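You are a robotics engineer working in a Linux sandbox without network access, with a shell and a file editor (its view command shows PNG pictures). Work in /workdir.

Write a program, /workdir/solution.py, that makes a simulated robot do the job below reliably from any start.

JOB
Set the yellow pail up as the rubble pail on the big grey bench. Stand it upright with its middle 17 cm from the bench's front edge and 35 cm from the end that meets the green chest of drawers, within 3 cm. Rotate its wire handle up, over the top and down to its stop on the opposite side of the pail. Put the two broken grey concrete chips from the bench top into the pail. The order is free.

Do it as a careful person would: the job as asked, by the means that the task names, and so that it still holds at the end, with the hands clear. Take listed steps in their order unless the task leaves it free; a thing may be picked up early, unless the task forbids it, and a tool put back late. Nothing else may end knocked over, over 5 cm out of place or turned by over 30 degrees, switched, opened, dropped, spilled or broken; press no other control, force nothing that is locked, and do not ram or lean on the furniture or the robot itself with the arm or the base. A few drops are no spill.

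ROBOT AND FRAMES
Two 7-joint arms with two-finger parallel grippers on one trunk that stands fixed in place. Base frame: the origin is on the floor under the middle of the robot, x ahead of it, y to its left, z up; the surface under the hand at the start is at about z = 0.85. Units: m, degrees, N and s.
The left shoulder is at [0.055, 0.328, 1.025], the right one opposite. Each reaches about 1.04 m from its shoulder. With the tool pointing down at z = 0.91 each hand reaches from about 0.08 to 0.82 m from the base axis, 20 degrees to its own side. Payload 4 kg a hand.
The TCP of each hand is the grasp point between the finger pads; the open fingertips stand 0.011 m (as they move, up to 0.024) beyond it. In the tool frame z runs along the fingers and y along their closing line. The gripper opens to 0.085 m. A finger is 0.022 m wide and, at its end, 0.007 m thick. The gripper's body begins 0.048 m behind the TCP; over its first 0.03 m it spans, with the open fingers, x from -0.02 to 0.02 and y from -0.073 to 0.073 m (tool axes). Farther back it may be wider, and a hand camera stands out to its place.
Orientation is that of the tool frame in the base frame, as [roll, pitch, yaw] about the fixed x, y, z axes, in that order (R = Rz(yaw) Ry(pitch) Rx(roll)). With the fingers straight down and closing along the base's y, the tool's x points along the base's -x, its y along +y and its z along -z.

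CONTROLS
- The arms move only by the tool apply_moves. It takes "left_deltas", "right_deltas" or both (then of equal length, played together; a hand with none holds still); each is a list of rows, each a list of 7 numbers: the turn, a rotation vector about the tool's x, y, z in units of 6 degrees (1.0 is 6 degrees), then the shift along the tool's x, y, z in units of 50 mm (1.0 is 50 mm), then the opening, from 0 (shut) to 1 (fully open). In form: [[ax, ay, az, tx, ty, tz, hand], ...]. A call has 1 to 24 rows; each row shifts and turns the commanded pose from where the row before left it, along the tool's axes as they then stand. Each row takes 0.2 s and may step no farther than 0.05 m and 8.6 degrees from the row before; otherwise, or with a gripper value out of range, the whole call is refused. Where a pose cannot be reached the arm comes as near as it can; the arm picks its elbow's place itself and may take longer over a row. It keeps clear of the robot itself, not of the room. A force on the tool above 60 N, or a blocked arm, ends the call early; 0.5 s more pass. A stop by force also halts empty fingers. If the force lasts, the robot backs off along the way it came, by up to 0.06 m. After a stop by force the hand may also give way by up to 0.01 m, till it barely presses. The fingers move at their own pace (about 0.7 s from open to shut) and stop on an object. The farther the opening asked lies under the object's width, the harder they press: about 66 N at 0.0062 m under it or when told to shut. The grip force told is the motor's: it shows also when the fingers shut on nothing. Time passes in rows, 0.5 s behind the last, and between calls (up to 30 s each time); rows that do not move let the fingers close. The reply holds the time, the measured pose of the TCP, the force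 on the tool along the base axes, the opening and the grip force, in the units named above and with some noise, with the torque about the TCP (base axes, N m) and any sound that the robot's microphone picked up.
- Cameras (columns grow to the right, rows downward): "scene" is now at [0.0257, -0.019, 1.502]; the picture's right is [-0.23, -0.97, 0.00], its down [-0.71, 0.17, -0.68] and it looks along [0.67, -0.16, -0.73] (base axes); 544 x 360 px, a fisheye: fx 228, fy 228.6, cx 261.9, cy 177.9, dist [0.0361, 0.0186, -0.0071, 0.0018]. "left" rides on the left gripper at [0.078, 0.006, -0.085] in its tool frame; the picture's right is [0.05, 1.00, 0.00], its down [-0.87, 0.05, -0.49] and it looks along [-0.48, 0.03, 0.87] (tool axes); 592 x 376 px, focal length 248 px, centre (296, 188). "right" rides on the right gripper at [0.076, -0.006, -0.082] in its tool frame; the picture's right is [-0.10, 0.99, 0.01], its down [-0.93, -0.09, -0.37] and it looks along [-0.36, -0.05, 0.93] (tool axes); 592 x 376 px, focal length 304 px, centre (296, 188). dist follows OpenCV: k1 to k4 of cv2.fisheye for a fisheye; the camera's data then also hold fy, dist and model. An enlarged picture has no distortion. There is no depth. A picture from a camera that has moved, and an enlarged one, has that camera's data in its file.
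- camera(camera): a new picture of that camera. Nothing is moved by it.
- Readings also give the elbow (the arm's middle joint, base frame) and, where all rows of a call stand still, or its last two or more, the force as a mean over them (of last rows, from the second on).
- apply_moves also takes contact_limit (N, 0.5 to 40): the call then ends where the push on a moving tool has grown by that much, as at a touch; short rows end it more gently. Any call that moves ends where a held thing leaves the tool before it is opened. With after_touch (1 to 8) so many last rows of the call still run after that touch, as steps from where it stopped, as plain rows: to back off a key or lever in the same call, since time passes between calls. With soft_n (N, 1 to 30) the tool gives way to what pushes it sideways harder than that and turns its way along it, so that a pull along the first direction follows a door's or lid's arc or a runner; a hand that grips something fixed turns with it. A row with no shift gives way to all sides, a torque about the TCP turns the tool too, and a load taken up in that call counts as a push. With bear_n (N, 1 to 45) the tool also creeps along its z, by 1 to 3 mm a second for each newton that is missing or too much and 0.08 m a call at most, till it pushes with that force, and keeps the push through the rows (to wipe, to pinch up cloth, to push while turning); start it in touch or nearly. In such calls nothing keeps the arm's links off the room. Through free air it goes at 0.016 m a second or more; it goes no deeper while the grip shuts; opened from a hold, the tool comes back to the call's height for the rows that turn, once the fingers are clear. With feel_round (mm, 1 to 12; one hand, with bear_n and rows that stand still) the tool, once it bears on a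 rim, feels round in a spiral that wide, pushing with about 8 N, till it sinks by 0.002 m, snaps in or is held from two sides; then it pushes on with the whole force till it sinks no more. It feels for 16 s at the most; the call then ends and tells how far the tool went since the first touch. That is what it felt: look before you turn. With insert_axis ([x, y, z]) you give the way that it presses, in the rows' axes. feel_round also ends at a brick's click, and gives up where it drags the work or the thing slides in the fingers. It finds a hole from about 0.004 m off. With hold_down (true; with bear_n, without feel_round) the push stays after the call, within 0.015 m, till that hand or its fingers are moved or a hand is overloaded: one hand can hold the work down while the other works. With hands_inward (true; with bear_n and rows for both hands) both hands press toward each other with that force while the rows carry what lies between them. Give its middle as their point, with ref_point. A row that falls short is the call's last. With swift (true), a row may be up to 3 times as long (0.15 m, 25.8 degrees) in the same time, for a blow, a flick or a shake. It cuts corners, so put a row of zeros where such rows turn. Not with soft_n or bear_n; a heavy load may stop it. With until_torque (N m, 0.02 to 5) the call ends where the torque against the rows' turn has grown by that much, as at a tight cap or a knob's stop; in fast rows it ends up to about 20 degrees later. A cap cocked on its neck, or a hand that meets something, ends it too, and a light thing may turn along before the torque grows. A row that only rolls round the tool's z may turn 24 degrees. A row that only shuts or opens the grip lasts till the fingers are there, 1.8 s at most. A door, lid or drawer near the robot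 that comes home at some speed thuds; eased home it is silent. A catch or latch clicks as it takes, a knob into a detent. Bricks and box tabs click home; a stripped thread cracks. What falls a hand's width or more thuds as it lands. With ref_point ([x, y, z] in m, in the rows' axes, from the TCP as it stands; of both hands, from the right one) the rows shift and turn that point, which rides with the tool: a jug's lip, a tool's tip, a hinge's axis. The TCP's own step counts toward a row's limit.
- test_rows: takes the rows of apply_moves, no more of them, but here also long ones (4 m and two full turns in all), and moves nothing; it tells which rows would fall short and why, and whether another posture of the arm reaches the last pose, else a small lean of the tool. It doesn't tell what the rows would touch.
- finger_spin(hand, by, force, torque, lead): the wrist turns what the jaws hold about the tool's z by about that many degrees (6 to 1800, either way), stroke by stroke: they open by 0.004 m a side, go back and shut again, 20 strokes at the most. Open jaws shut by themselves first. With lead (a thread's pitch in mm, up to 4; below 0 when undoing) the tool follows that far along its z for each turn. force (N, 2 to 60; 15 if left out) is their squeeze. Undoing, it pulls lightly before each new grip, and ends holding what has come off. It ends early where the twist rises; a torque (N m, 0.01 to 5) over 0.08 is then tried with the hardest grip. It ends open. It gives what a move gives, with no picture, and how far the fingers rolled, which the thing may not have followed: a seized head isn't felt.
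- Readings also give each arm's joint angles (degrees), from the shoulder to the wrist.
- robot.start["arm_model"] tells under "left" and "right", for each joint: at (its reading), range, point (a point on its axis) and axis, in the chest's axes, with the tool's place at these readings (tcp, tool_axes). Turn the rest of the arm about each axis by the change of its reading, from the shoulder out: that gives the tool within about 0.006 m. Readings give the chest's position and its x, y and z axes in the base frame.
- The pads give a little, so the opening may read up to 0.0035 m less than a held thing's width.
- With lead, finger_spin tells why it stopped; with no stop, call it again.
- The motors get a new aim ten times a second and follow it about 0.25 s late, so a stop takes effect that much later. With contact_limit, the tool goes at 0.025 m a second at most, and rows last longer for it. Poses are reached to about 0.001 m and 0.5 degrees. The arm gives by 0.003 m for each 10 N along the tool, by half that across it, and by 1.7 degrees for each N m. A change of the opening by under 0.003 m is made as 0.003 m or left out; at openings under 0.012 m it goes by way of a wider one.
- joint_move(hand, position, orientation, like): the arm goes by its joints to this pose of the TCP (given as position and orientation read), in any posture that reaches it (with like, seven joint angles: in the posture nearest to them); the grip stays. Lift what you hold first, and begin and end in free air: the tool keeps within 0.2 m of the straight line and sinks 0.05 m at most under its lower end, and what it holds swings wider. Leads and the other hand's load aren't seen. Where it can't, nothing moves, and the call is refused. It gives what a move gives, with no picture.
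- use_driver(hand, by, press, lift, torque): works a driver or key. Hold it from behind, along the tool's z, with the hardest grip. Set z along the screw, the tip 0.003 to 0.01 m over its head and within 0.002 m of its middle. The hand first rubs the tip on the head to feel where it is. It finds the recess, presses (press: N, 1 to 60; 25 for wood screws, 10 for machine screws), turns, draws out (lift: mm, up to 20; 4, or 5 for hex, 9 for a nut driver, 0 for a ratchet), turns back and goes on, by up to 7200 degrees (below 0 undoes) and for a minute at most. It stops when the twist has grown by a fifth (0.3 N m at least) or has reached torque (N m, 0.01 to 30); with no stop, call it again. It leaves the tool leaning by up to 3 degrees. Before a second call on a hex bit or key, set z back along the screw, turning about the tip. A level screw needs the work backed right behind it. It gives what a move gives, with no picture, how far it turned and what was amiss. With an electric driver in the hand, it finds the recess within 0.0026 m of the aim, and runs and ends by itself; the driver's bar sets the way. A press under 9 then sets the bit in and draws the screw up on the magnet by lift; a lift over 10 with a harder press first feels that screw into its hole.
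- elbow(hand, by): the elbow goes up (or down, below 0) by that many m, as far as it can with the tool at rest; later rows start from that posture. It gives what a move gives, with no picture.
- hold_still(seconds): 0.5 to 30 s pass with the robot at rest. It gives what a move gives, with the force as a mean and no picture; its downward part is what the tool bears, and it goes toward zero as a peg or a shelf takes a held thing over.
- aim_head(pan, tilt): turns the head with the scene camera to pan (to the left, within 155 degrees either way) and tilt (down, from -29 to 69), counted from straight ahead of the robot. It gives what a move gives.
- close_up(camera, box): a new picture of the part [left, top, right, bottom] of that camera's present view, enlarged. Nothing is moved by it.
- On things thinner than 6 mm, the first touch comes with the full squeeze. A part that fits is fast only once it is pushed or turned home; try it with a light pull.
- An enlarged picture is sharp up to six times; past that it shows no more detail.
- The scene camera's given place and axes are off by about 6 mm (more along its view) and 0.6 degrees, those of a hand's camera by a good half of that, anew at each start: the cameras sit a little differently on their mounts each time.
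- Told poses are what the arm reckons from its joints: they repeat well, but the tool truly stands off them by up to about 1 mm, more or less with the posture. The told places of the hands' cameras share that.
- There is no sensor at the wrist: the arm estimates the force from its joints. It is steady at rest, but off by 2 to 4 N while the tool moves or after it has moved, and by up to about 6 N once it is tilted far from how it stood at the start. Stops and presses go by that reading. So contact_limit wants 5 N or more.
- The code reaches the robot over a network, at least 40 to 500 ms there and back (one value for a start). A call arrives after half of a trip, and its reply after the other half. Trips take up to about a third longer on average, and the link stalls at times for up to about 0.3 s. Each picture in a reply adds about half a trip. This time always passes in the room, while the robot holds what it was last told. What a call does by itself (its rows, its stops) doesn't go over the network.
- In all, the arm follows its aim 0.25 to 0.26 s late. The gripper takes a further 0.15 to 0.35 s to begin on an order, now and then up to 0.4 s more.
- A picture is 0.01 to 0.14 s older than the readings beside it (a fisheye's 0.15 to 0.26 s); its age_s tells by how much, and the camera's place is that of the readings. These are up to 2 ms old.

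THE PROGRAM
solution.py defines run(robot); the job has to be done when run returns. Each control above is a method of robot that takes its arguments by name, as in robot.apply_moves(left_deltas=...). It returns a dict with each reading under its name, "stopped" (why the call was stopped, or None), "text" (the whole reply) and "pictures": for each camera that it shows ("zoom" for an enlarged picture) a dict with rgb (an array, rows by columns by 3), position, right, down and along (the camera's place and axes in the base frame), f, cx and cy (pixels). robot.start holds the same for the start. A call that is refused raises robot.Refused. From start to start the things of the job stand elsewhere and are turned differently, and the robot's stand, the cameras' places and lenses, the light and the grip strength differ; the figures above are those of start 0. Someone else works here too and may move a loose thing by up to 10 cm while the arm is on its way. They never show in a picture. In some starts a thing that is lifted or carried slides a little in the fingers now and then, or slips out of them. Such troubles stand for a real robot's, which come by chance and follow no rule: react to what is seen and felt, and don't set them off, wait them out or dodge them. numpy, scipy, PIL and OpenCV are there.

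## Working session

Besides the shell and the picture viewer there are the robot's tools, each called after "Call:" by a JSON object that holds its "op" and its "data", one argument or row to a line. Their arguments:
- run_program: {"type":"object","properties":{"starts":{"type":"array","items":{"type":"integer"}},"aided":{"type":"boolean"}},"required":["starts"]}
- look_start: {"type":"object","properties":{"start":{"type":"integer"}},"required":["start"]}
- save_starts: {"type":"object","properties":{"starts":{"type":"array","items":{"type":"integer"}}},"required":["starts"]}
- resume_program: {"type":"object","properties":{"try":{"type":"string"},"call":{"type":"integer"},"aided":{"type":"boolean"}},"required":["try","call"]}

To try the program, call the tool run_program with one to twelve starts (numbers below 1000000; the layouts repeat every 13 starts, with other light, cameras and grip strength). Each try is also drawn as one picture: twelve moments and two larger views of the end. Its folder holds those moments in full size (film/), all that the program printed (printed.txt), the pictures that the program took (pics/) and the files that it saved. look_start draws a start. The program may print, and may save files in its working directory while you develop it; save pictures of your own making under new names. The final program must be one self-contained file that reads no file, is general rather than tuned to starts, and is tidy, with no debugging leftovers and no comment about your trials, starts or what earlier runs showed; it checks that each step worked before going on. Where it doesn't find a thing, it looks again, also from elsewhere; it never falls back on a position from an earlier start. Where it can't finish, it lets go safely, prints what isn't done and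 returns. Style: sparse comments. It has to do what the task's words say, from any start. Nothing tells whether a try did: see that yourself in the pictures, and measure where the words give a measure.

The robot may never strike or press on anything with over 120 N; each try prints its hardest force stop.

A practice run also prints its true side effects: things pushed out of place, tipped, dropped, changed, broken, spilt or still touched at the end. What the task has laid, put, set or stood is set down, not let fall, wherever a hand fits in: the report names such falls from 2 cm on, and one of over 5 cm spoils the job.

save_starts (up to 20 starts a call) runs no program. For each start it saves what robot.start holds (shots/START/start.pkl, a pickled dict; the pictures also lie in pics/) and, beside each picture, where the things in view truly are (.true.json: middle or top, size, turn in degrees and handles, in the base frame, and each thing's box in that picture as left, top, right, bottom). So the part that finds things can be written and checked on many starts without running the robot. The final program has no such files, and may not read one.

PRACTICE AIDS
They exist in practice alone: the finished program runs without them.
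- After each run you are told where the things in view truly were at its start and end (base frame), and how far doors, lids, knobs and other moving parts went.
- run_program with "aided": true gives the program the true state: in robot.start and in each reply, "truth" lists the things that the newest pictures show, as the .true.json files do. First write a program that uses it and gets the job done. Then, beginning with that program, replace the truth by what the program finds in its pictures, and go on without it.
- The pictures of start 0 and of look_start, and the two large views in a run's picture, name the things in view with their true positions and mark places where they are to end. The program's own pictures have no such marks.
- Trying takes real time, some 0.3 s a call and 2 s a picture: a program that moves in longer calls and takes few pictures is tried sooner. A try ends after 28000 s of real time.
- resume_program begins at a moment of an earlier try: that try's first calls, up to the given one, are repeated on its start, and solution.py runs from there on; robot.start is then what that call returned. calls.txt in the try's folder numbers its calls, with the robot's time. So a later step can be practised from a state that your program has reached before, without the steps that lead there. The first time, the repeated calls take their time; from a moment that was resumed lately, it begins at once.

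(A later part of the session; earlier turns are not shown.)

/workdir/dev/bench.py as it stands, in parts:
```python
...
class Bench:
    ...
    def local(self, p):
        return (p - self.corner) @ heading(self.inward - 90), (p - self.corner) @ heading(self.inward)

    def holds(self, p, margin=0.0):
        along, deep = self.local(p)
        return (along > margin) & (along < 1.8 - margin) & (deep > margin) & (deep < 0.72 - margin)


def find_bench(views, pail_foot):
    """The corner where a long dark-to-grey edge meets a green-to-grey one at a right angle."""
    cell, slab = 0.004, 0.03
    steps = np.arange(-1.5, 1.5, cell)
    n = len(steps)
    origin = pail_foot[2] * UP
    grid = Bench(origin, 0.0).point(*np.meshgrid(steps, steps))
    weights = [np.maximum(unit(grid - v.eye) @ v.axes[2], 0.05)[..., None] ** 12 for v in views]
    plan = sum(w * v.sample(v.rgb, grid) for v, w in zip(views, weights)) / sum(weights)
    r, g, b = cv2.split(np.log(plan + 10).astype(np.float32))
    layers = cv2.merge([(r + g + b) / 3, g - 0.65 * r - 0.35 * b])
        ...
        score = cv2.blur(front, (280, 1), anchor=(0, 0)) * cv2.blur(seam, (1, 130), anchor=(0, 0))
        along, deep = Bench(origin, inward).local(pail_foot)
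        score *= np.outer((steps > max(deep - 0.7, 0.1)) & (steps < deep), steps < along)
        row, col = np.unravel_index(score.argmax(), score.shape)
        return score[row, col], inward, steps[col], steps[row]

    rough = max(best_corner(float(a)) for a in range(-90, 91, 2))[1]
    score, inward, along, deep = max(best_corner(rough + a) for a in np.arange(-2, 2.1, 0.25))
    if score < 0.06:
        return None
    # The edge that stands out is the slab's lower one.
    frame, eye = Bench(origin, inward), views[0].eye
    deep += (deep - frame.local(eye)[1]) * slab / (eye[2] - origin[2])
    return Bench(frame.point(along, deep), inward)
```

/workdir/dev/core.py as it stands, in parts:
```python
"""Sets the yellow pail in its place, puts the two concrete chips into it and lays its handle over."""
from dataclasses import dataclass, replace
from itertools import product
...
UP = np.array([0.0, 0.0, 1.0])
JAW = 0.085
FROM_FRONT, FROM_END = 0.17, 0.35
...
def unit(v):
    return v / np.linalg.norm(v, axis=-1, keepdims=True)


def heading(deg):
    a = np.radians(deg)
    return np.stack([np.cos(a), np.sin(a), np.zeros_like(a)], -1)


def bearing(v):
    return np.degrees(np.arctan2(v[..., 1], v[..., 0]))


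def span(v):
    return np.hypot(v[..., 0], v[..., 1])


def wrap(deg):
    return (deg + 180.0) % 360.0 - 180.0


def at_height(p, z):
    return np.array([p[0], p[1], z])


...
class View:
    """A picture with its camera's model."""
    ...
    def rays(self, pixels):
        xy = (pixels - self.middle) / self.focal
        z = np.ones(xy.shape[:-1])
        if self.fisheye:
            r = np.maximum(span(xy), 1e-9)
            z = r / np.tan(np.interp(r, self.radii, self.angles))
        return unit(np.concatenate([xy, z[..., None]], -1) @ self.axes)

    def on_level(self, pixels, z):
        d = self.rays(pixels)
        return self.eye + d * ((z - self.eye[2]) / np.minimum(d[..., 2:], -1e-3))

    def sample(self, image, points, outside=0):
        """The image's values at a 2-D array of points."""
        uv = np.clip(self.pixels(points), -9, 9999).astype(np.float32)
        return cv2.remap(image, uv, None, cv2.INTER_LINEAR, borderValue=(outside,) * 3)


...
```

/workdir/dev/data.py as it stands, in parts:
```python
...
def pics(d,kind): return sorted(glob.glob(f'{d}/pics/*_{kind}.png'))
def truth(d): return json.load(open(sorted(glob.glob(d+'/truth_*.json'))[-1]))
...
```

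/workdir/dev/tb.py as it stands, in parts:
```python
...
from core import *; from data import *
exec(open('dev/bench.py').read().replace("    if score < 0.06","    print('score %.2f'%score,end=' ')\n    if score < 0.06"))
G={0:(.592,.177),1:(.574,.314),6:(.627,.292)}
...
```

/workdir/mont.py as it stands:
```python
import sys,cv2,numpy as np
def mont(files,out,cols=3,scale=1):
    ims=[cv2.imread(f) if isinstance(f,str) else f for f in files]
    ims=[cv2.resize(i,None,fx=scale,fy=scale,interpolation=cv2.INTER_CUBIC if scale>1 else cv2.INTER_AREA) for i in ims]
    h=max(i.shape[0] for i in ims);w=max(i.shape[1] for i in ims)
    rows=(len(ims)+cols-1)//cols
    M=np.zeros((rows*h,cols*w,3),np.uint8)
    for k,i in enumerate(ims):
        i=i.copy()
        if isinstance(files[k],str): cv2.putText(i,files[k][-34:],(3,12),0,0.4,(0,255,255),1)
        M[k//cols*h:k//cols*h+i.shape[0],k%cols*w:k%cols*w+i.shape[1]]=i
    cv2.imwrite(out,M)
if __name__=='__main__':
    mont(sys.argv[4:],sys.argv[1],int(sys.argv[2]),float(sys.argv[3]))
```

View /workdir/v/a.png

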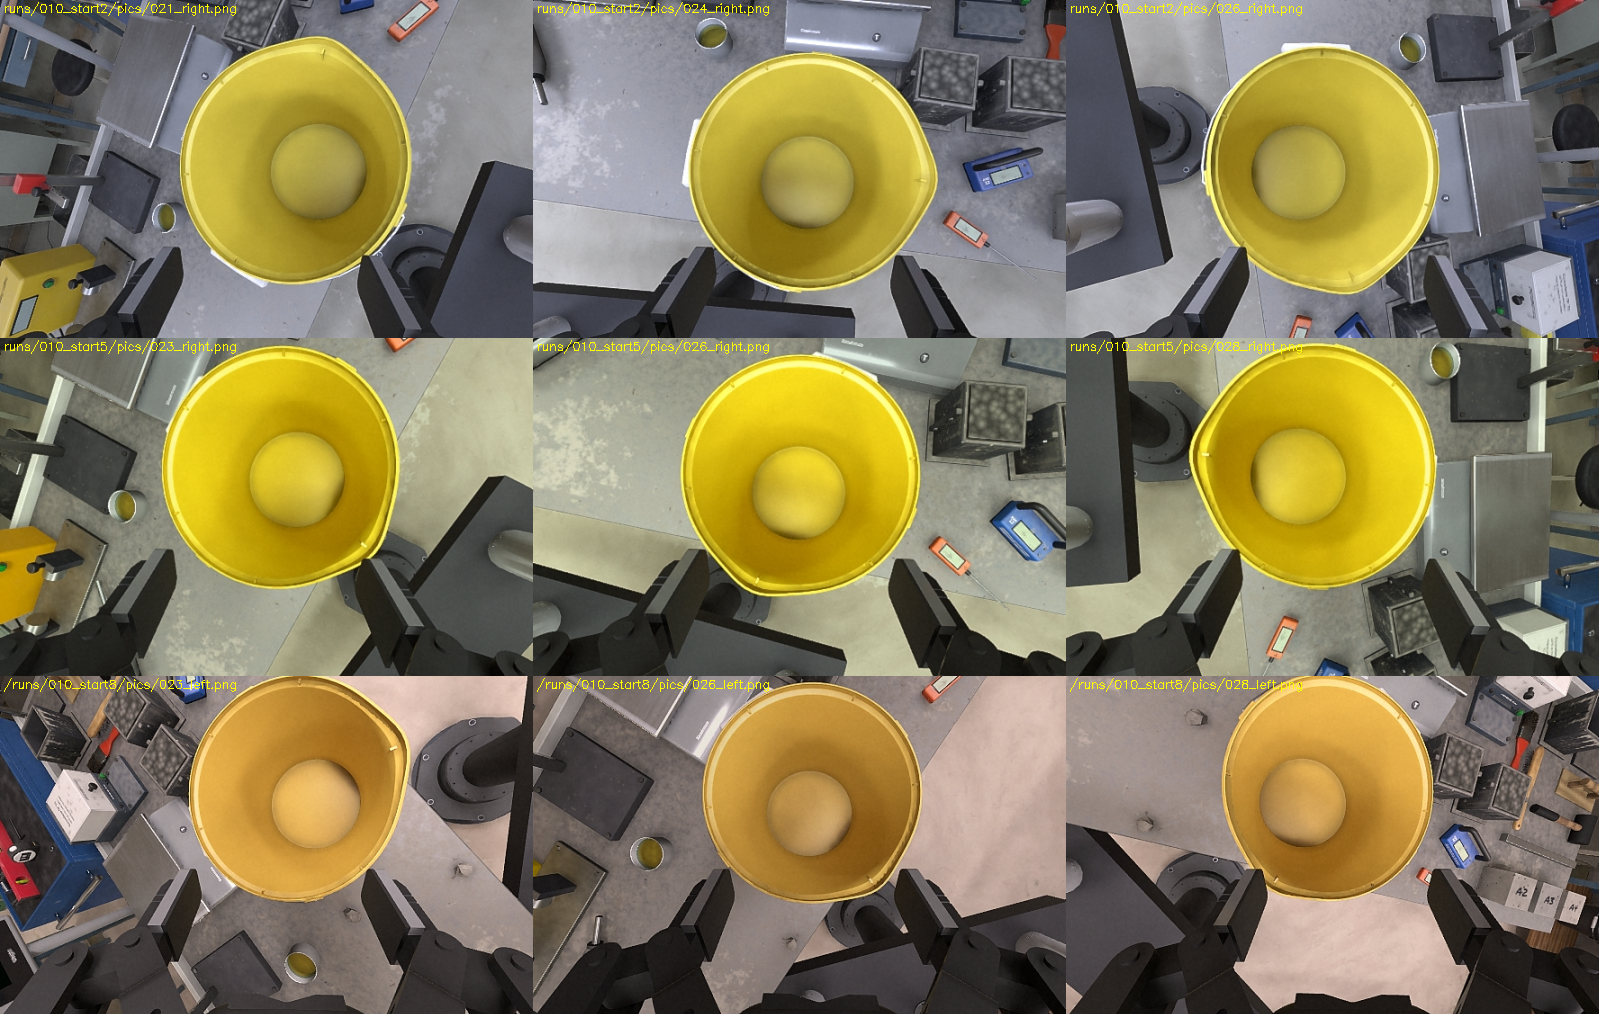

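```bash
cd /workdir && cat > dev/pail.py <<'EOF'


# ---------------------------------------------------------------- seeing the pail

@dataclass
class Pail:
    foot: np.ndarray  # middle of its base
    size: float  # across the rim; its other measures are shares of this
    spout: float  # bearing

    LEVELS = np.r_[np.linspace(0.008, 0.9, 14), 0.917, 0.937]
    RADII = np.r_[np.linspace(0.371, 0.476, 14), 0.5, 0.494]
    HEIGHT, FLOOR, PIVOT, HANDLE = 0.947, 0.022, 0.874, 0.52

    def point(self, toward, radius, level):
        return self.foot + self.size * (radius * heading(toward) + level * UP)

    @property
    def mouth(self):
        return self.point(0.0, 0, self.HEIGHT)

    def outline_miss(self, eye, rays):
        """The angle by which each ray passes outside the pail's outline."""
        length = (self.foot[2] + self.LEVELS * self.size - eye[2]) / np.minimum(rays[:, 2:], -0.01)
        p = (eye - self.foot)[:2] + length[..., None] * rays[:, None, :2]
        gap = span(p) - self.RADII * self.size
        gap[:, -2:] -= 0.033 * self.size * np.exp(-(wrap(bearing(p[:, -2:]) - self.spout) / 15) ** 2)
        steepness = abs(rays[:, 2:]) / np.hypot(rays[:, 2:], (unit(p) * rays[:, None, :2]).sum(-1))
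        return (gap * steepness / abs(length)).min(1)


def yellowness(rgb):
    """Share and amount of yellow in each pixel, with the picture's colour cast taken out."""
    c = cv2.GaussianBlur(rgb.astype(np.float32), (0, 0), 0.8)
    dull = c[(c.min(2) > 0.68 * c.max(2)) & (c.min(2) > 50)]
    if len(dull) > 500:
        c /= np.median(dull / dull.mean(1, keepdims=True), axis=0)
    r, g, b = cv2.split(c)
    amount = (r + g) / 2 - b
    return amount / ((r + g) / 2 + 12) * ((g > 0.6 * r) & (g < 1.2 * r)), amount


def yellow_outline(view):
    """The pixels on the edges of the big yellow patches."""
    share, amount = yellowness(view.rgb)
    mask = cv2.morphologyEx((share > 0.3).astype(np.uint8), cv2.MORPH_OPEN, np.ones((3, 3)))
    patches = cv2.findContours(mask, cv2.RETR_EXTERNAL, cv2.CHAIN_APPROX_NONE)[0]
    band = np.zeros_like(mask)
    cv2.drawContours(band, [p for p in patches if cv2.contourArea(p) > 1500], -1, 1, 5)
    edges = cv2.Canny(np.clip(amount + 30, 0, 255).astype(np.uint8), 25, 60, L2gradient=True)
    pixels = np.argwhere((edges > 0) & (band > 0))[:, ::-1]
    return np.random.default_rng(0).permutation(pixels)[:300].astype(float)


def spot_pail(views, level, size):
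    """The rough place at which a pail's shape is yellow all over."""
    places = np.dstack(np.meshgrid(np.arange(0, 1.2, 0.01), np.arange(-1.1, 1.1, 0.01), [level])).reshape(-1, 3)
    model = Pail(np.zeros(3), 0.95 * size, 0.0)
    around = np.arange(0.0, 360, 20)
    shape = np.vstack([model.point(around, model.RADII[k], model.LEVELS[k]) for k in (0, 7, 15)])
    filled = np.max([v.sample(np.float32(yellowness(v.rgb)[0] > 0.3), places[:, None] + shape).mean(1) for v in views], 0)
    if filled.max() < 0.7:
        return None
    best = (filled > filled.max() - 0.05) & (span(places - places[filled.argmax()]) < 0.08)
    return Pail(places[best].mean(0), size, 0.0)


class Sight:
    """Measures the pail by its outline, and learns from it how the cameras truly sit on their mounts."""

    MOUNTS = {"scene": slice(2, 8), "left": slice(8, 14), "right": slice(14, 20)}

    def __init__(self):
        mount = np.array([0.004, 0.004, 0.007, 0.007, 0.007, 0.007])
        self.known = np.r_[0.85, 0.28, np.zeros(18)]  # bench level, pail size, shift and turn of each camera
        self.spread = np.diag(np.r_[0.008, 0.03, mount, 0.55 * mount, 0.55 * mount] ** 2)

    @property
    def level(self):
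        return self.known[0]

    @property
    def size(self):
        return self.known[1]

    def learn_level(self, felt):
        gain = self.spread[0] / (self.spread[0, 0] + 0.0007 ** 2)
        self.known = self.known + gain * (felt - self.level)
        self.spread = self.spread - np.outer(gain, self.spread[0])

    def true(self, view, known=None):
        mount = (self.known if known is None else known)[self.MOUNTS[view.camera]]
        view = copy(view)
        view.eye, view.axes = view.eye + mount[:3] @ view.axes, view.axes @ cv2.Rodrigues(mount[3:] @ view.axes)[0].T
        return view

    def measure(self, views, guess, learn):
        """The pail that fits the views, and the share of the worst view's yellow edges that it explains."""
        outlines = [yellow_outline(view) for view in views]
        if min(map(len, outlines)) < 100:
            return guess, 0.0
        root = np.linalg.cholesky(self.spread)

        def unpack(x):
            known = self.known + root[:, :len(x) - 3] @ x[3:]
            return Pail(np.r_[x[:2] / 100, known[0]], known[1], wrap(10 * x[2])), known

        def misses(x):
            pail, known = unpack(x)
            seen = [self.true(view, known) for view in views]
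            return [pail.outline_miss(v.eye, v.rays(edge)) * v.focal[0] for v, edge in zip(seen, outlines)]

        def cost(x, slack):
            miss = np.concatenate(misses(x)) / slack
            return np.r_[0.5 * np.sign(miss) * np.sqrt(np.log1p(miss ** 2)), x[3:]]

        x = np.r_[guess.foot[:2] * 100, guess.spout / 10, np.zeros(20 * learn)]
        for slack in (6, 1.5):
            x = least_squares(cost, x, args=(slack,), max_nfev=20).x
        if learn:
            x[2] = min(range(36), key=lambda spout: (cost(np.r_[x[:2], spout, x[3:]], 2) ** 2).sum())
        x = least_squares(cost, x, args=(1,), max_nfev=20).x
        pail, known = unpack(x)
        explained = min(np.mean(abs(miss) < 2) for miss in misses(x))
        if learn and explained > 0.45:
            slopes = least_squares(cost, x, args=(1,), max_nfev=1).jac
            self.known = known
            self.spread = root @ np.linalg.inv(slopes.T @ slopes + 1e-6 * np.eye(len(x)))[3:, 3:] @ root.T
        return pail, explained
EOF
sed -i 's/^from dataclasses import dataclass, replace/from copy import copy\nfrom dataclasses import dataclass, replace/' dev/core.py
cat > dev/tp.py <<'EOF'
import sys,time; sys.path.insert(0,'dev')
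from core import *; from data import *
for f in ('pail','bench'): exec(open(f'dev/{f}.py').read())
np.set_printoptions(precision=1,suppress=True,linewidth=170)
import pickle; S={}
for d in RUNS:
    s=int(d.split('start')[1]); T=truth(d)['bucket']; c=at_height(T['centre'],T['foot_top_z'][0])
    err=lambda p: np.r_[(p.foot-c)*1e3,(p.size-T['size'][0])*1e3,wrap(p.spout-T['yaw']-90)]
    sv=[View(pic(f),'scene') for f in pics(d,'scene')[1:4]]
    sg=Sight(); t=time.time(); g=spot_pail(sv,sg.level,sg.size); t1=time.time()-t
    h='left' if s==8 else 'right'
    z=View(pic(pics(d,'zoom')[0]),'scene'); hv=[View(pic(f),h) for f in pics(d,h)[1:4]]
    t=time.time(); p,e=sg.measure([z,hv[0],hv[2]],g,True); t2=time.time()-t
    sd=np.sqrt(np.diag(sg.spread))[:2]*1e3
    sg.learn_level(c[2]); q,e2=sg.measure([z],p,False)
    b=find_bench([sg.true(v) for v in sv],q.foot); S[s]=(sg.known,sg.spread)
    bt=Bench(at_height(GOALS[s],c[2]),INWARD[s])
    print(s,err(g)[:2],err(p),'%.2f'%e,sd,err(q),'%.2f'%e2,'%.1f %.1f'%(t1,t2),np.array(bt.local(b.point(.35,.17)))*1e3,b.inward)
pickle.dump(S,open('dev/sights.pkl','wb'))
EOF
export OMP_NUM_THREADS=1; python3 dev/tp.py
```

```text
0 [ 32.4 -16.3] [-1.3 -0.3  4.8 -1.   0.8] 0.63 [5.4 2.6] [-0.6 -0.4  0.1  0.9 -0.2] 0.63 0.6 1.7 [ 4.1 17.9] -6.0
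1 [3. 1.] [ 1.3  0.5 -1.1 -1.7  0.8] 0.62 [5.5 2.6] [ 1.1  0.5 -0.  -2.1 -0.2] 0.78 0.5 1.4 [ 2.2 17.7] 5.25
2 [ 33.8 -21. ] [-0.4 -0.9  3.2 -2.3  0.4] 0.65 [5.7 2.9] [ 0.3 -0.9  0.  -0.9  0.4] 0.67 0.5 1.6 [-0.8 18.5] -3.75
3 [ 18.7 -13.2] [-0.3 -0.1  0.1  1.2 -0.5] 0.63 [5.5 2.7] [-0.3 -0.1  0.   1.3  0.6] 0.63 0.5 1.3 [ 2.5 18.3] 3.75
4 [16. -2.] [-0.9 -0.6  5.1  0.1 -0.1] 0.41 [ 8. 30.] [ 10.9  -0.    0.1  14.  177.1] 0.13 0.5 0.8 [-5.5 17.6] 5.75
5 [44.  -6.9] [-1.  -1.3 -1.2  0.7 -0.6] 0.75 [5.5 2.7] [-1.2 -1.3 -0.   0.2 31.4] 0.91 0.5 1.6 [ 3.5 18.2] 4.0
7 [ 33.6 -11.5] [-0.6 -0.9  1.2  0.1 -0.2] 0.63 [5.6 2.8] [ -0.3  -0.8   0.    0.7 -72.2] 0.90 0.5 1.5 [ 4.3 16.4] -1.25
8 [5.2 3.2] [ 0.3 -0.5 -0.3 -0.5  1.4] 0.74 [5.6 2.7] [ 0.2 -0.4 -0.  -0.6 39.8] 0.76 0.5 1.7 [ 2.5 20.2] 40.25
9 [ 58.6 -16.9] [-0.9 -0.   5.  -4.1  0.9] 0.45 [ 8. 30.] [ 14.   -6.4   0.1  17.  100.9] 0.16 0.5 0.9 [-9.5 25.9] 1.25
10 [ 82.2 -25.4] [ 1.   1.8 -1.5  1.3  0.3] 0.64 [5.3 2.3] [ 0.7  1.8 -0.   0.8 24.5] 0.91 0.5 1.1 [ 2.2 18.5] 0.0
11 [ 28.2 -22.1] [-0.9 -0.  -1.8  4.1  0.5] 0.58 [5.6 2.8] [-1.4 -0.1 -0.   3.4  2.7] 0.58 0.5 1.8 [ 1.7 15.1] 4.0
12 [ 3.2 -6.5] [-0.5  0.6  1.2  0.9  0.7] 0.50 [5.5 2.7] [-0.4  0.6  0.   1.4  0.6] 0.50 0.5 1.4 [-3.9 20.7] -1.25
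```

```bash
cd /workdir && python3 - <<'EOF'
s=open('dev/pail.py').read()
i=s.index("    def measure(self")
s=s[:i]+'''    def measure(self, views, guess):
        """The pail that fits the views, or None. A single view tells its place alone."""
        outlines = [yellow_outline(view) for view in views]
        if min(map(len, outlines)) < 100:
            return None
        fully = len(views) > 1
        root = np.linalg.cholesky(self.spread)

        def unpack(x):
            known = self.known + root @ x[3:] if fully else self.known
            return Pail(np.r_[x[:2] / 100, known[0]], known[1], wrap(10 * x[2]) if fully else guess.spout), known

        def misses(x):
            pail, known = unpack(x)
            seen = [self.true(view, known) for view in views]
            return [pail.outline_miss(v.eye, v.rays(edge)) * v.focal[0] for v, edge in zip(seen, outlines)]

        def cost(x, slack):
            miss = np.concatenate(misses(x)) / slack
            return np.r_[0.5 * np.sign(miss) * np.sqrt(np.log1p(miss ** 2)), x[3:]]

        x = np.r_[guess.foot[:2] * 100, np.zeros(21 * fully)]
        for slack in (12, 4, 1.5):
            x = least_squares(cost, x, args=(slack,), max_nfev=15).x
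        if fully:
            x[2] = min(range(36), key=lambda spout: (cost(np.r_[x[:2], spout, x[3:]], 2) ** 2).sum())
        fit = least_squares(cost, x, args=(1,), max_nfev=20)
        pail, known = unpack(fit.x)
        for view, edge, miss in zip(views, outlines, misses(fit.x)):
            sides = bearing(edge[abs(miss) < 2] - view.pixels(pail.point(0.0, 0, 0.6)))
            self.cover = np.mean(np.histogram(sides, 24, (-180, 180))[0] > 1)
            if self.cover < 0.5:
                return None
        if fully:
            self.known = known
            self.spread = root @ np.linalg.inv(fit.jac.T @ fit.jac + 1e-6 * np.eye(len(x)))[3:, 3:] @ root.T
        return pail
'''
open('dev/pail.py','w').write(s)
s=open('dev/bench.py').read()
i=s.index("    if score < 0.06")
s=s[:i].replace("cell, slab = 0.004, 0.03","cell = 0.004")+"    return Bench(Bench(origin, inward).point(along, deep), inward) if score > 0.06 else None\n"
open('dev/bench.py','w').write(s)
s=open('dev/tp.py').read()
s=s.replace("p,e=sg.measure([z,hv[0],hv[2]],g,True)","g=sg.measure([z],g); e0=sg.cover; p=sg.measure([z,hv[0],hv[2]],g or spot_pail(sv,sg.level,sg.size)); e=sg.cover").replace("q,e2=sg.measure([z],p,False)","q=sg.measure([z],replace(p,foot=p.foot+[.07,.07,0])); e2=sg.cover").replace("err(g)[:2],","g and err(g)[:2],'%.2f'%e0,")
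open('dev/tp.py','w').write(s)
EOF
export OMP_NUM_THREADS=1; python3 dev/tp.py
```

```text
0 None 0.46 [-1.3 -0.3  4.8 -1.   0.8] 1.00 [5.4 2.6] [-0.5 -0.4  0.1  0.9  0.8] 0.96 0.6 2.4 [ 3.9 -0.3] -6.0
1 [-6.5  3.1] 0.62 [ 1.3  0.5 -1.1 -1.7  0.8] 1.00 [5.5 2.6] [ 1.1  0.5 -0.  -2.1  0.8] 1.00 0.5 1.8 [ 2.2 -2.3] 5.25
2 None 0.42 [-0.4 -0.9  3.2 -2.3  0.4] 1.00 [5.7 2.9] [ 0.3 -0.9  0.  -0.9  0.4] 1.00 0.5 2.3 [-0.7  0.9] -3.75
3 None 0.46 [-0.3 -0.1  0.1  1.2 -0.5] 1.00 [5.5 2.7] [-0.3 -0.1  0.   1.3 -0.5] 1.00 0.5 2.1 [ 2.6 -3. ] 3.75
4 None 0.25 [-0.9 -0.6  5.1  0.1 -0.1] 1.00 [5.5 2.4] [-0.1 -0.6  0.1  2.  -0.1] 0.96 0.5 1.7 [ 2.7 -0.2] 5.0
5 None 0.42 [-1.  -1.3 -1.2  0.7 -0.6] 1.00 [5.5 2.7] [-1.2 -1.3 -0.   0.2 -0.6] 1.00 0.5 2.3 [3.2 0.3] 4.0
7 None 0.38 [-0.6 -0.9  1.2  0.1 -0.2] 1.00 [5.6 2.8] [-0.3 -0.8  0.   0.7 -0.2] 1.00 0.5 2.3 [ 4.2 -1.3] -1.25
8 [-15.   -2.8] 1.00 [ 0.3 -0.5 -0.3 -0.5  1.4] 1.00 [5.6 2.7] [ 0.2 -0.5 -0.  -0.6  1.4] 0.96 0.5 1.9 [2.5 0.3] 40.25
9 None 0.25 [-0.9 -0.   5.  -4.1  0.9] 1.00 [5.6 2.4] [-0.   0.   0.1 -2.3  0.9] 0.96 0.5 1.5 [ 3.9 -0.1] 0.75
10 None 0.33 [ 1.   1.8 -1.5  1.3  0.3] 1.00 [5.3 2.3] [ 0.7  1.8 -0.   0.8  0.3] 1.00 0.5 1.6 [ 2. -2.] 0.0
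11 None 0.38 [-0.9 -0.  -1.8  4.1  0.5] 1.00 [5.6 2.8] [-1.3 -0.1 -0.   3.4  0.5] 1.00 0.5 2.4 [ 1.6 -3.2] 4.0
12 [-21.8  14.4] 0.50 [-0.5  0.6  1.2  0.9  0.7] 1.00 [5.5 2.7] [-0.4  0.6  0.   1.4  0.7] 0.96 0.5 1.5 [-4.  2.] -1.25
```

```bash
cd /workdir && sed -i 's/0.95 \* size, 0.0)/0.9 * size, 0.0)/' dev/pail.py
python3 - <<'EOF'
import sys,time; sys.path.insert(0,'dev')
from core import *; from data import *
for f in ('pail','bench'): exec(open(f'dev/{f}.py').read())
for d in RUNS:
    T=truth(d)['bucket']
    sv=[View(pic(f),'scene') for f in pics(d,'scene')[1:4]]
    print(((spot_pail(sv,.85,.28).foot-T['centre'])[:2]*1e3).round(),end=' ')
from mont import mont
ims=[]
for d in RUNS:
    for f in pics(d,'zoom')[7:]:
        im=cv2.imread(f); ims.append(cv2.resize(im,(200,200),interpolation=cv2.INTER_AREA))
print(im.shape)
mont(ims,'v/a.png',8,1)
EOF
```

```text
[ 49. -28.] [16. -0.] [ 56. -37.] [ 32. -20.] [18. -1.] [ 58. -12.] [ 51. -18.] [23.  6.] [12. -1.] [11. -5.] [ 29. -27.] [ 19. -19.] (376, 592, 3)
```

View /workdir/v/a.png

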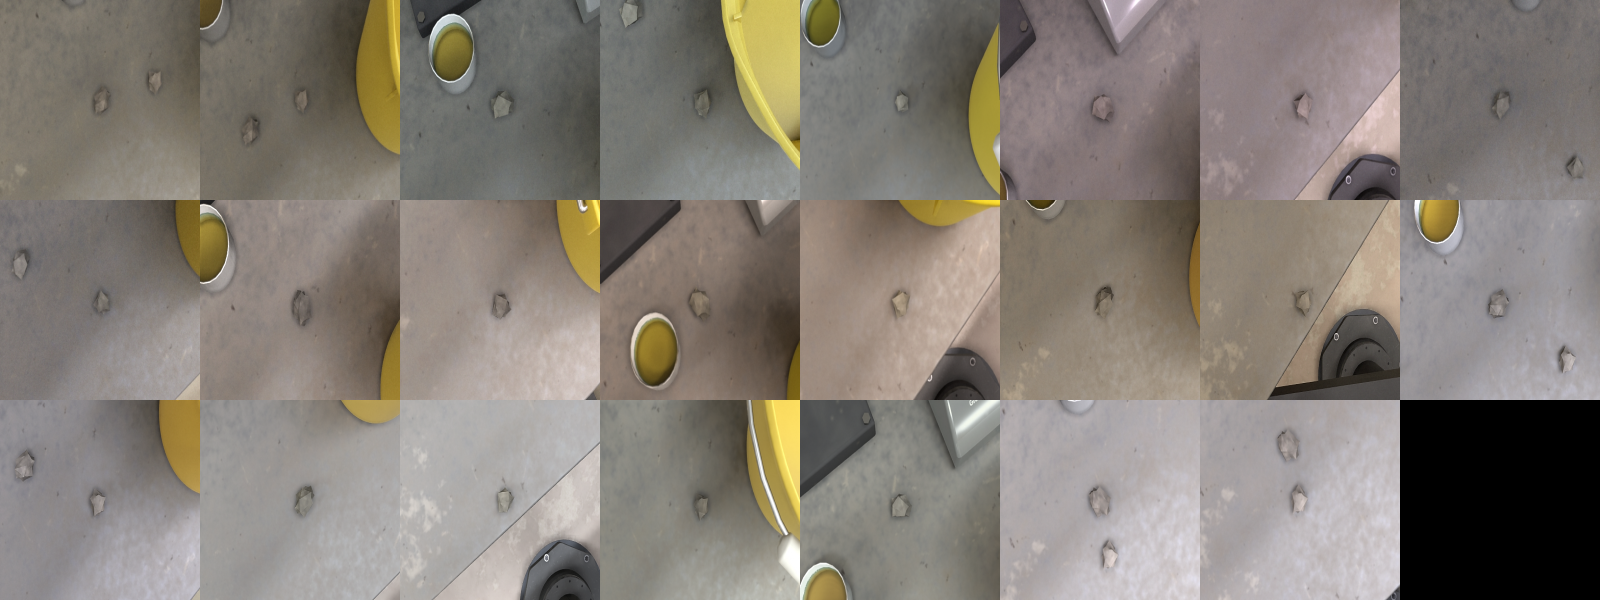

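```bash
cd /workdir && python3 - <<'EOF'
import sys,time,pickle; sys.path.insert(0,'dev')
from core import *; from data import *
for f in ('pail','bench'): exec(open(f'dev/{f}.py').read())
from mont import mont
S=pickle.load(open('dev/sights.pkl','rb')); ims=[]
for d in RUNS:
    s=int(d.split('start')[1]); T=truth(d)['bucket']; sg=Sight(); sg.known,sg.spread=S[s]
    v=sg.true(View(pic(pics(d,'scene')[2 if s==8 else 3]),'scene'))
    b=Bench(at_height(GOALS[s],sg.level+0.02),INWARD[s]); b=Bench(b.point(-.35,-.17),b.inward)
    c=.0025; im=v.sample(v.rgb,b.point(*np.meshgrid(np.arange(0,1.3,c),np.arange(.6,-.05,-c))))[...,::-1].copy()
    px=lambda p:(int(b.local(p)[0]/c),int((.6-b.local(p)[1])/c))
    for p in (b.point(.35,.17),np.array(T['centre'])): cv2.circle(im,px(p),int(.38*sg.size/c),(0,0,255),1)
    for p in CHIPS[s]: cv2.circle(im,px(at_height(p,0)),12,(0,255,0),1)
    cv2.putText(im,str(s),(5,240),0,.7,(0,255,255),2)
    ims.append(im)
mont(ims,'v/a.png',3,1)
EOF
```

```text
(no output)
```

View /workdir/v/a.png

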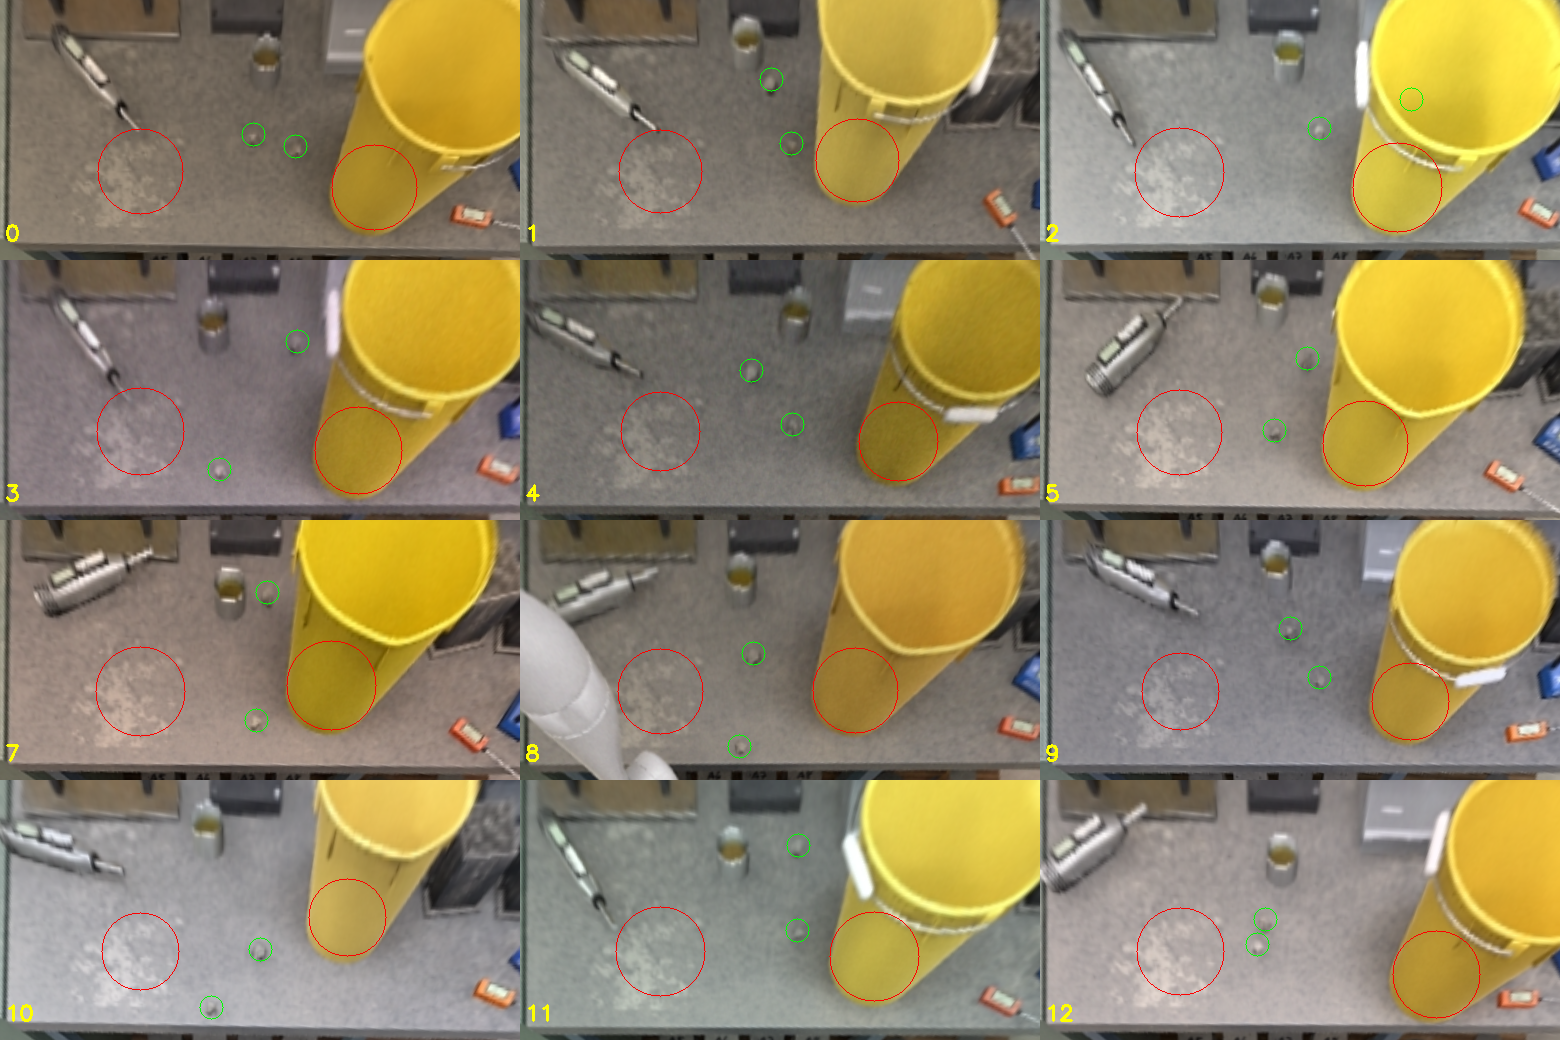

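```bash
cd /workdir && cat > dev/chips.py <<'EOF'


# ---------------------------------------------------------------- seeing the chips

@dataclass
class Chip:
    middle: np.ndarray
    lengthwise: float  # bearing
    oblong: float  # length less width
    doubt: float


class Patch:
    """An enlarged view of a part of the bench top."""

    def __init__(self, view, bench):
        self.view, self.level = view, bench.corner[2] + CHIP / 2
        rgb = view.rgb.astype(np.float32)
        self.light = cv2.GaussianBlur(np.log(rgb.mean(2) + 10), (0, 0), 1.0)
        tint = np.log(cv2.GaussianBlur(rgb, (0, 0), 2) + 10)
        self.tint = tint - tint.mean(2, keepdims=True)
        self.gradient = (cv2.Sobel(self.light, -1, 1, 0) + 1j * cv2.Sobel(self.light, -1, 0, 1)) / 8
        self.pixels = np.dstack(np.indices(self.light.shape)[::-1]).astype(float)
        self.ground = view.on_level(self.pixels, self.level)
        self.scale = (self.ground - view.eye) @ view.axes[2] / view.focal[0]
        self.yellow = cv2.dilate((yellowness(view.rgb)[0] > 0.4).astype(np.uint8), np.ones((9, 9))) > 0
        self.top = bench.holds(self.ground, 0.008) & ~self.yellow
        slope = abs(self.gradient)
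        plain = self.top & (cv2.blur(slope, (15, 15)) < 0.025) & (self.light > np.log(55))
        if plain.sum() < 2000:
            plain[:], self.top[:] = True, False
        self.light -= np.median(self.light[plain])
        self.tint -= np.median(self.tint[plain], 0)
        self.sharp = np.clip((slope - 0.018 - np.median(slope[plain])) / 0.04, 0, 1) * self.top
        self.reach = 0.012 / np.median(self.scale[plain])

    def clutter(self):
        """The pixels that show something other than the bare top, its stains or the pail."""
        contrast = cv2.morphologyEx(self.light, cv2.MORPH_GRADIENT, np.ones((7, 7)))
        marked = self.top & ((contrast > 0.42) | (abs(self.light) > 0.6) | (np.linalg.norm(self.tint, axis=2) > 0.2))
        labels = ndimage.label(marked)[0]
        return marked & (np.bincount(labels.ravel())[labels] > self.reach ** 2)

    def chips(self):
        """Grey, chip-sized clusters of sharp facet edges that lie by themselves."""
        dense = cv2.GaussianBlur(self.sharp, (0, 0), self.reach)
        peaks = (dense == ndimage.maximum_filter(dense, int(2 * self.reach) + 1)) & (dense > 0.05) & self.top
        found = [self.chip_at(spot) for spot in np.argwhere(peaks)]
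        return [chip for chip in found if chip and chip.doubt < 30]

    def chip_at(self, spot):
        scale = self.scale[tuple(spot)]
        box = tuple(slice(max(k - int(0.055 / scale), 0), k + int(0.055 / scale) + 1) for k in spot)
        xy, edge, light, tint = self.pixels[box], self.sharp[box], self.light[box], self.tint[box]
        centre = spot[::-1].astype(float)
        for _ in range(3):
            facets = (span(xy - centre) * scale < 0.026) & (edge > 0.3)
            shape = cv2.moments(cv2.convexHull(xy[facets].astype(np.float32))) if facets.sum() > 20 else {"m00": 0}
            if shape["m00"] < 20:
                return None
            centre = np.array([shape["m10"], shape["m01"]]) / shape["m00"]
        radius = span(xy - centre) * scale
        disc, ring = radius < 0.019, (radius > 0.029) & (radius < 0.04)
        ring, beside_yellow = ring & self.top[box], self.yellow[box][ring].mean()
        if min(*centre, *(self.light.shape[::-1] - centre)) * scale < 0.025 or ring.sum() * scale ** 2 < 0.001:
            return None
        spread, axes = np.linalg.eigh([[shape["mu20"], shape["mu11"]], [shape["mu11"], shape["mu02"]]])
        width, length = 4 * scale * np.sqrt(abs(spread) / shape["m00"])
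        ground_light, ground_tint = np.median(light[ring]), np.median(tint[ring], 0)
        dark, mid, bright = np.percentile(light[disc], [7, 50, 96]) - ground_light
        crowded = np.mean((abs(light[ring] - ground_light) > 0.25) | (edge[ring] > 0.6))
        coloured = np.percentile(np.linalg.norm(tint[disc] - ground_tint, axis=1), 70)
        parallel = abs(np.average(np.exp(2j * np.angle(self.gradient[box][facets])), weights=edge[facets]))
        traits = [  # as seen, as usual for a chip, leeway
            (edge[disc].mean(), 0.36, 0.12), (width, 0.033, 0.004), (length, 0.04, 0.005), (parallel, 0.15, 0.14),
            (dark, -0.44, 0.16), (mid, -0.09, 0.08), (bright, 0.13, 0.1), (coloured, 0.02, 0.025), (crowded, 0, 0.04),
            (beside_yellow, 0, 0.08), (ground_light, 0, 0.12), (np.linalg.norm(ground_tint), 0, 0.015)]
        middle, onward = self.view.on_level(np.array([centre, centre + axes[:, 1]]), self.level)
        doubt = sum(((seen - usual) / leeway) ** 2 for seen, usual, leeway in traits)
        return Chip(middle, bearing(onward - middle), length - width, doubt)
EOF
sed -i 's/^JAW = 0.085/JAW = 0.085\nCHIP = 0.024  # a chip'"'"'s height/' dev/core.py
cat > dev/tc.py <<'EOF'
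import sys,time,pickle; sys.path.insert(0,'dev')
from core import *; from data import *
for f in ('pail','bench','chips'): exec(open(f'dev/{f}.py').read())
np.set_printoptions(precision=3,suppress=True,linewidth=170)
S=pickle.load(open('dev/sights.pkl','rb'))
P=[];N=[];E=[];crops=[];pc=[];cl=[]
for d in RUNS:
    s=int(d.split('start')[1]); sg=Sight(); sg.known,sg.spread=S[s]; z=sg.level
    b=Bench(at_height(GOALS[s],z),INWARD[s]); b=Bench(b.point(-.35,-.17),b.inward)
    for k,f in enumerate(pics(d,'zoom')):
        v=sg.true(View(pic(f),'scene' if k<7 else 'left')); pa=Patch(v,b)
        if (s in(0,1,3,10,11,4) and k==3) or (s in (1,3,7,11) and k>=7):
            im=v.rgb[...,::-1].copy(); cv2.drawContours(im,cv2.findContours(pa.clutter().astype(np.uint8),cv2.RETR_LIST,cv2.CHAIN_APPROX_NONE)[0],-1,(0,0,255),1); cl.append(cv2.resize(im,(400,260),interpolation=cv2.INTER_AREA))
        for c in pa.chips():
            a=c.middle; e=min((a[:2]-t for t in CHIPS[s]),key=span); im=cv2.getRectSubPix(v.rgb,(110,110),tuple(v.pixels(a).tolist()))[...,::-1]
            if span(e)<.028: P.append(c.doubt); E.append([k>6,*e]); pc.append(im)
            else: N.append(c.doubt); crops.append(im)
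E=np.array(E);print(len(P),len(N))
for k in (0,1): print(E[E[:,0]==k,1:].mean(0),E[E[:,0]==k,1:].std(0),abs(E[E[:,0]==k,1:]).max(0),(E[:,0]==k).sum())
print(np.sort(P)[-14:].round(1)); print(np.sort(N)[:14].round(1))
from mont import mont
mont(cl,'v/a.png',4,1)
mont([pc[i] for i in np.argsort(P)[::-1][:10]]+[crops[i] for i in np.argsort(N)[:10]],'v/b.png',10,1)
EOF
export OMP_NUM_THREADS=1; time python3 dev/tc.py
```

```text
86 23
[-0.007 -0.   ] [0.002 0.002] [0.012 0.006] 55
[-0.001  0.001] [0.003 0.003] [0.008 0.009] 31
[ 7.7  8.   8.3  8.8  9.1  9.1  9.5  9.8 11.  11.2 12.3 12.7 13.1 13.1]
[17.7 18.3 20.  21.  23.  23.2 26.  26.  27.3 27.5 28.4 29.  29.1 29.1]
real	0m14.287s
user	0m13.784s
sys	0m0.245s
```

View /workdir/v/a.png

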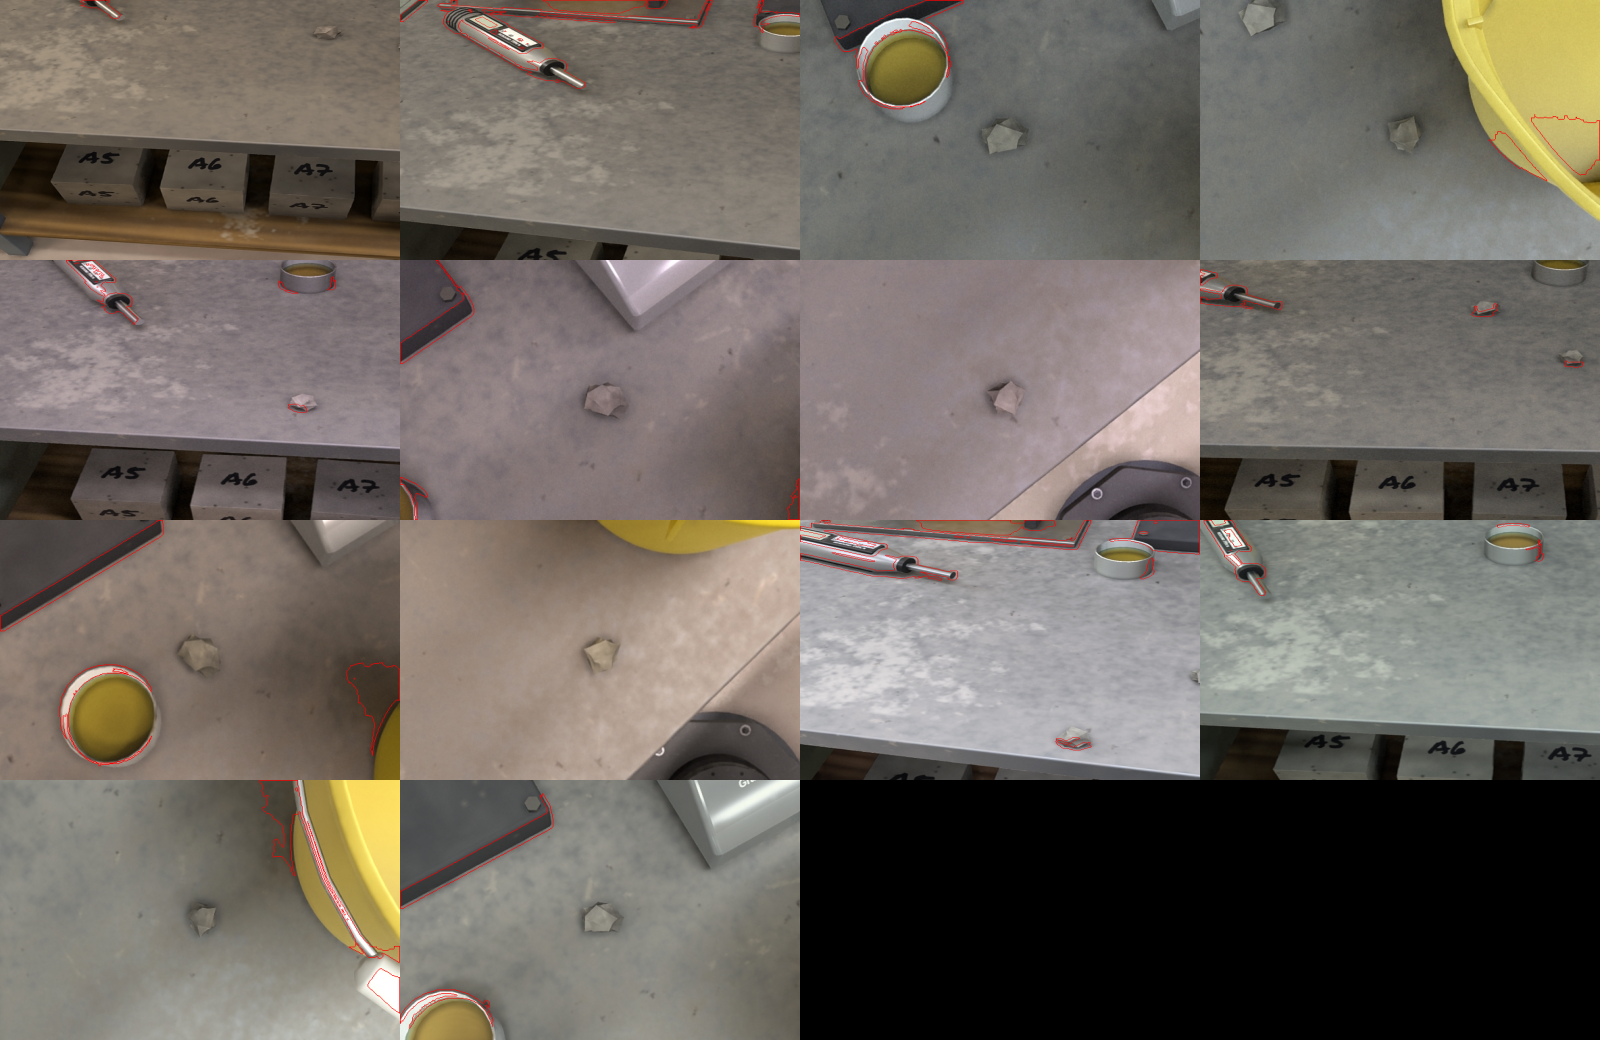

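View /workdir/v/b.png

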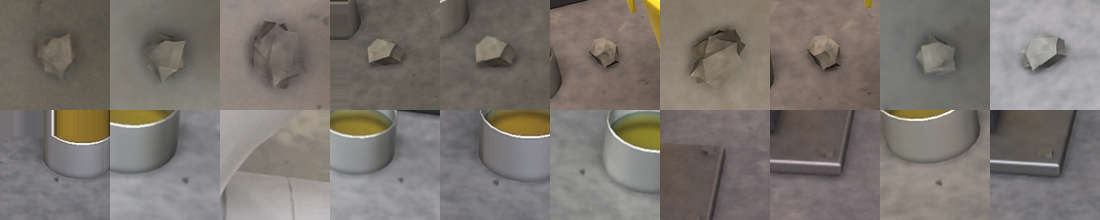

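```bash
cd /workdir && python3 - <<'EOF'
import sys,time,pickle; sys.path.insert(0,'dev')
from core import *; from data import *
for f in ('pail','bench'): exec(open(f'dev/{f}.py').read())
from mont import mont
S=pickle.load(open('dev/sights.pkl','rb')); ims=[]
for d in RUNS:
    s=int(d.split('start')[1]); T=truth(d)['bucket']; sg=Sight(); sg.known,sg.spread=S[s]
    raw=View(pic(pics(d,'zoom')[0]),'scene'); v=sg.true(raw)
    p=sg.measure([raw],Pail(at_height(T['centre'],sg.level),sg.size,T['yaw']+90))
    a=bearing(v.eye-p.foot)+np.arange(-65,65,.5)
    pts=np.array([p.point(a,.51,l) for l in np.arange(.974,.70,-.004)])
    im=v.sample(v.rgb,pts)[...,::-1].copy(); sh=v.sample(yellowness(v.rgb)[0],pts)
    g=np.repeat(np.uint8(np.clip(sh/np.median(sh[-8:])*200,0,255))[...,None],3,2)
    on=np.cos(np.radians(a-p.spout))<0
    im[:3,on]=(0,0,255); g[25,::8]=(0,0,255)
    ims.append(np.hstack([im,g]))
mont(ims,'v/a.png',2,1.4)
EOF
```

```text
(no output)
```

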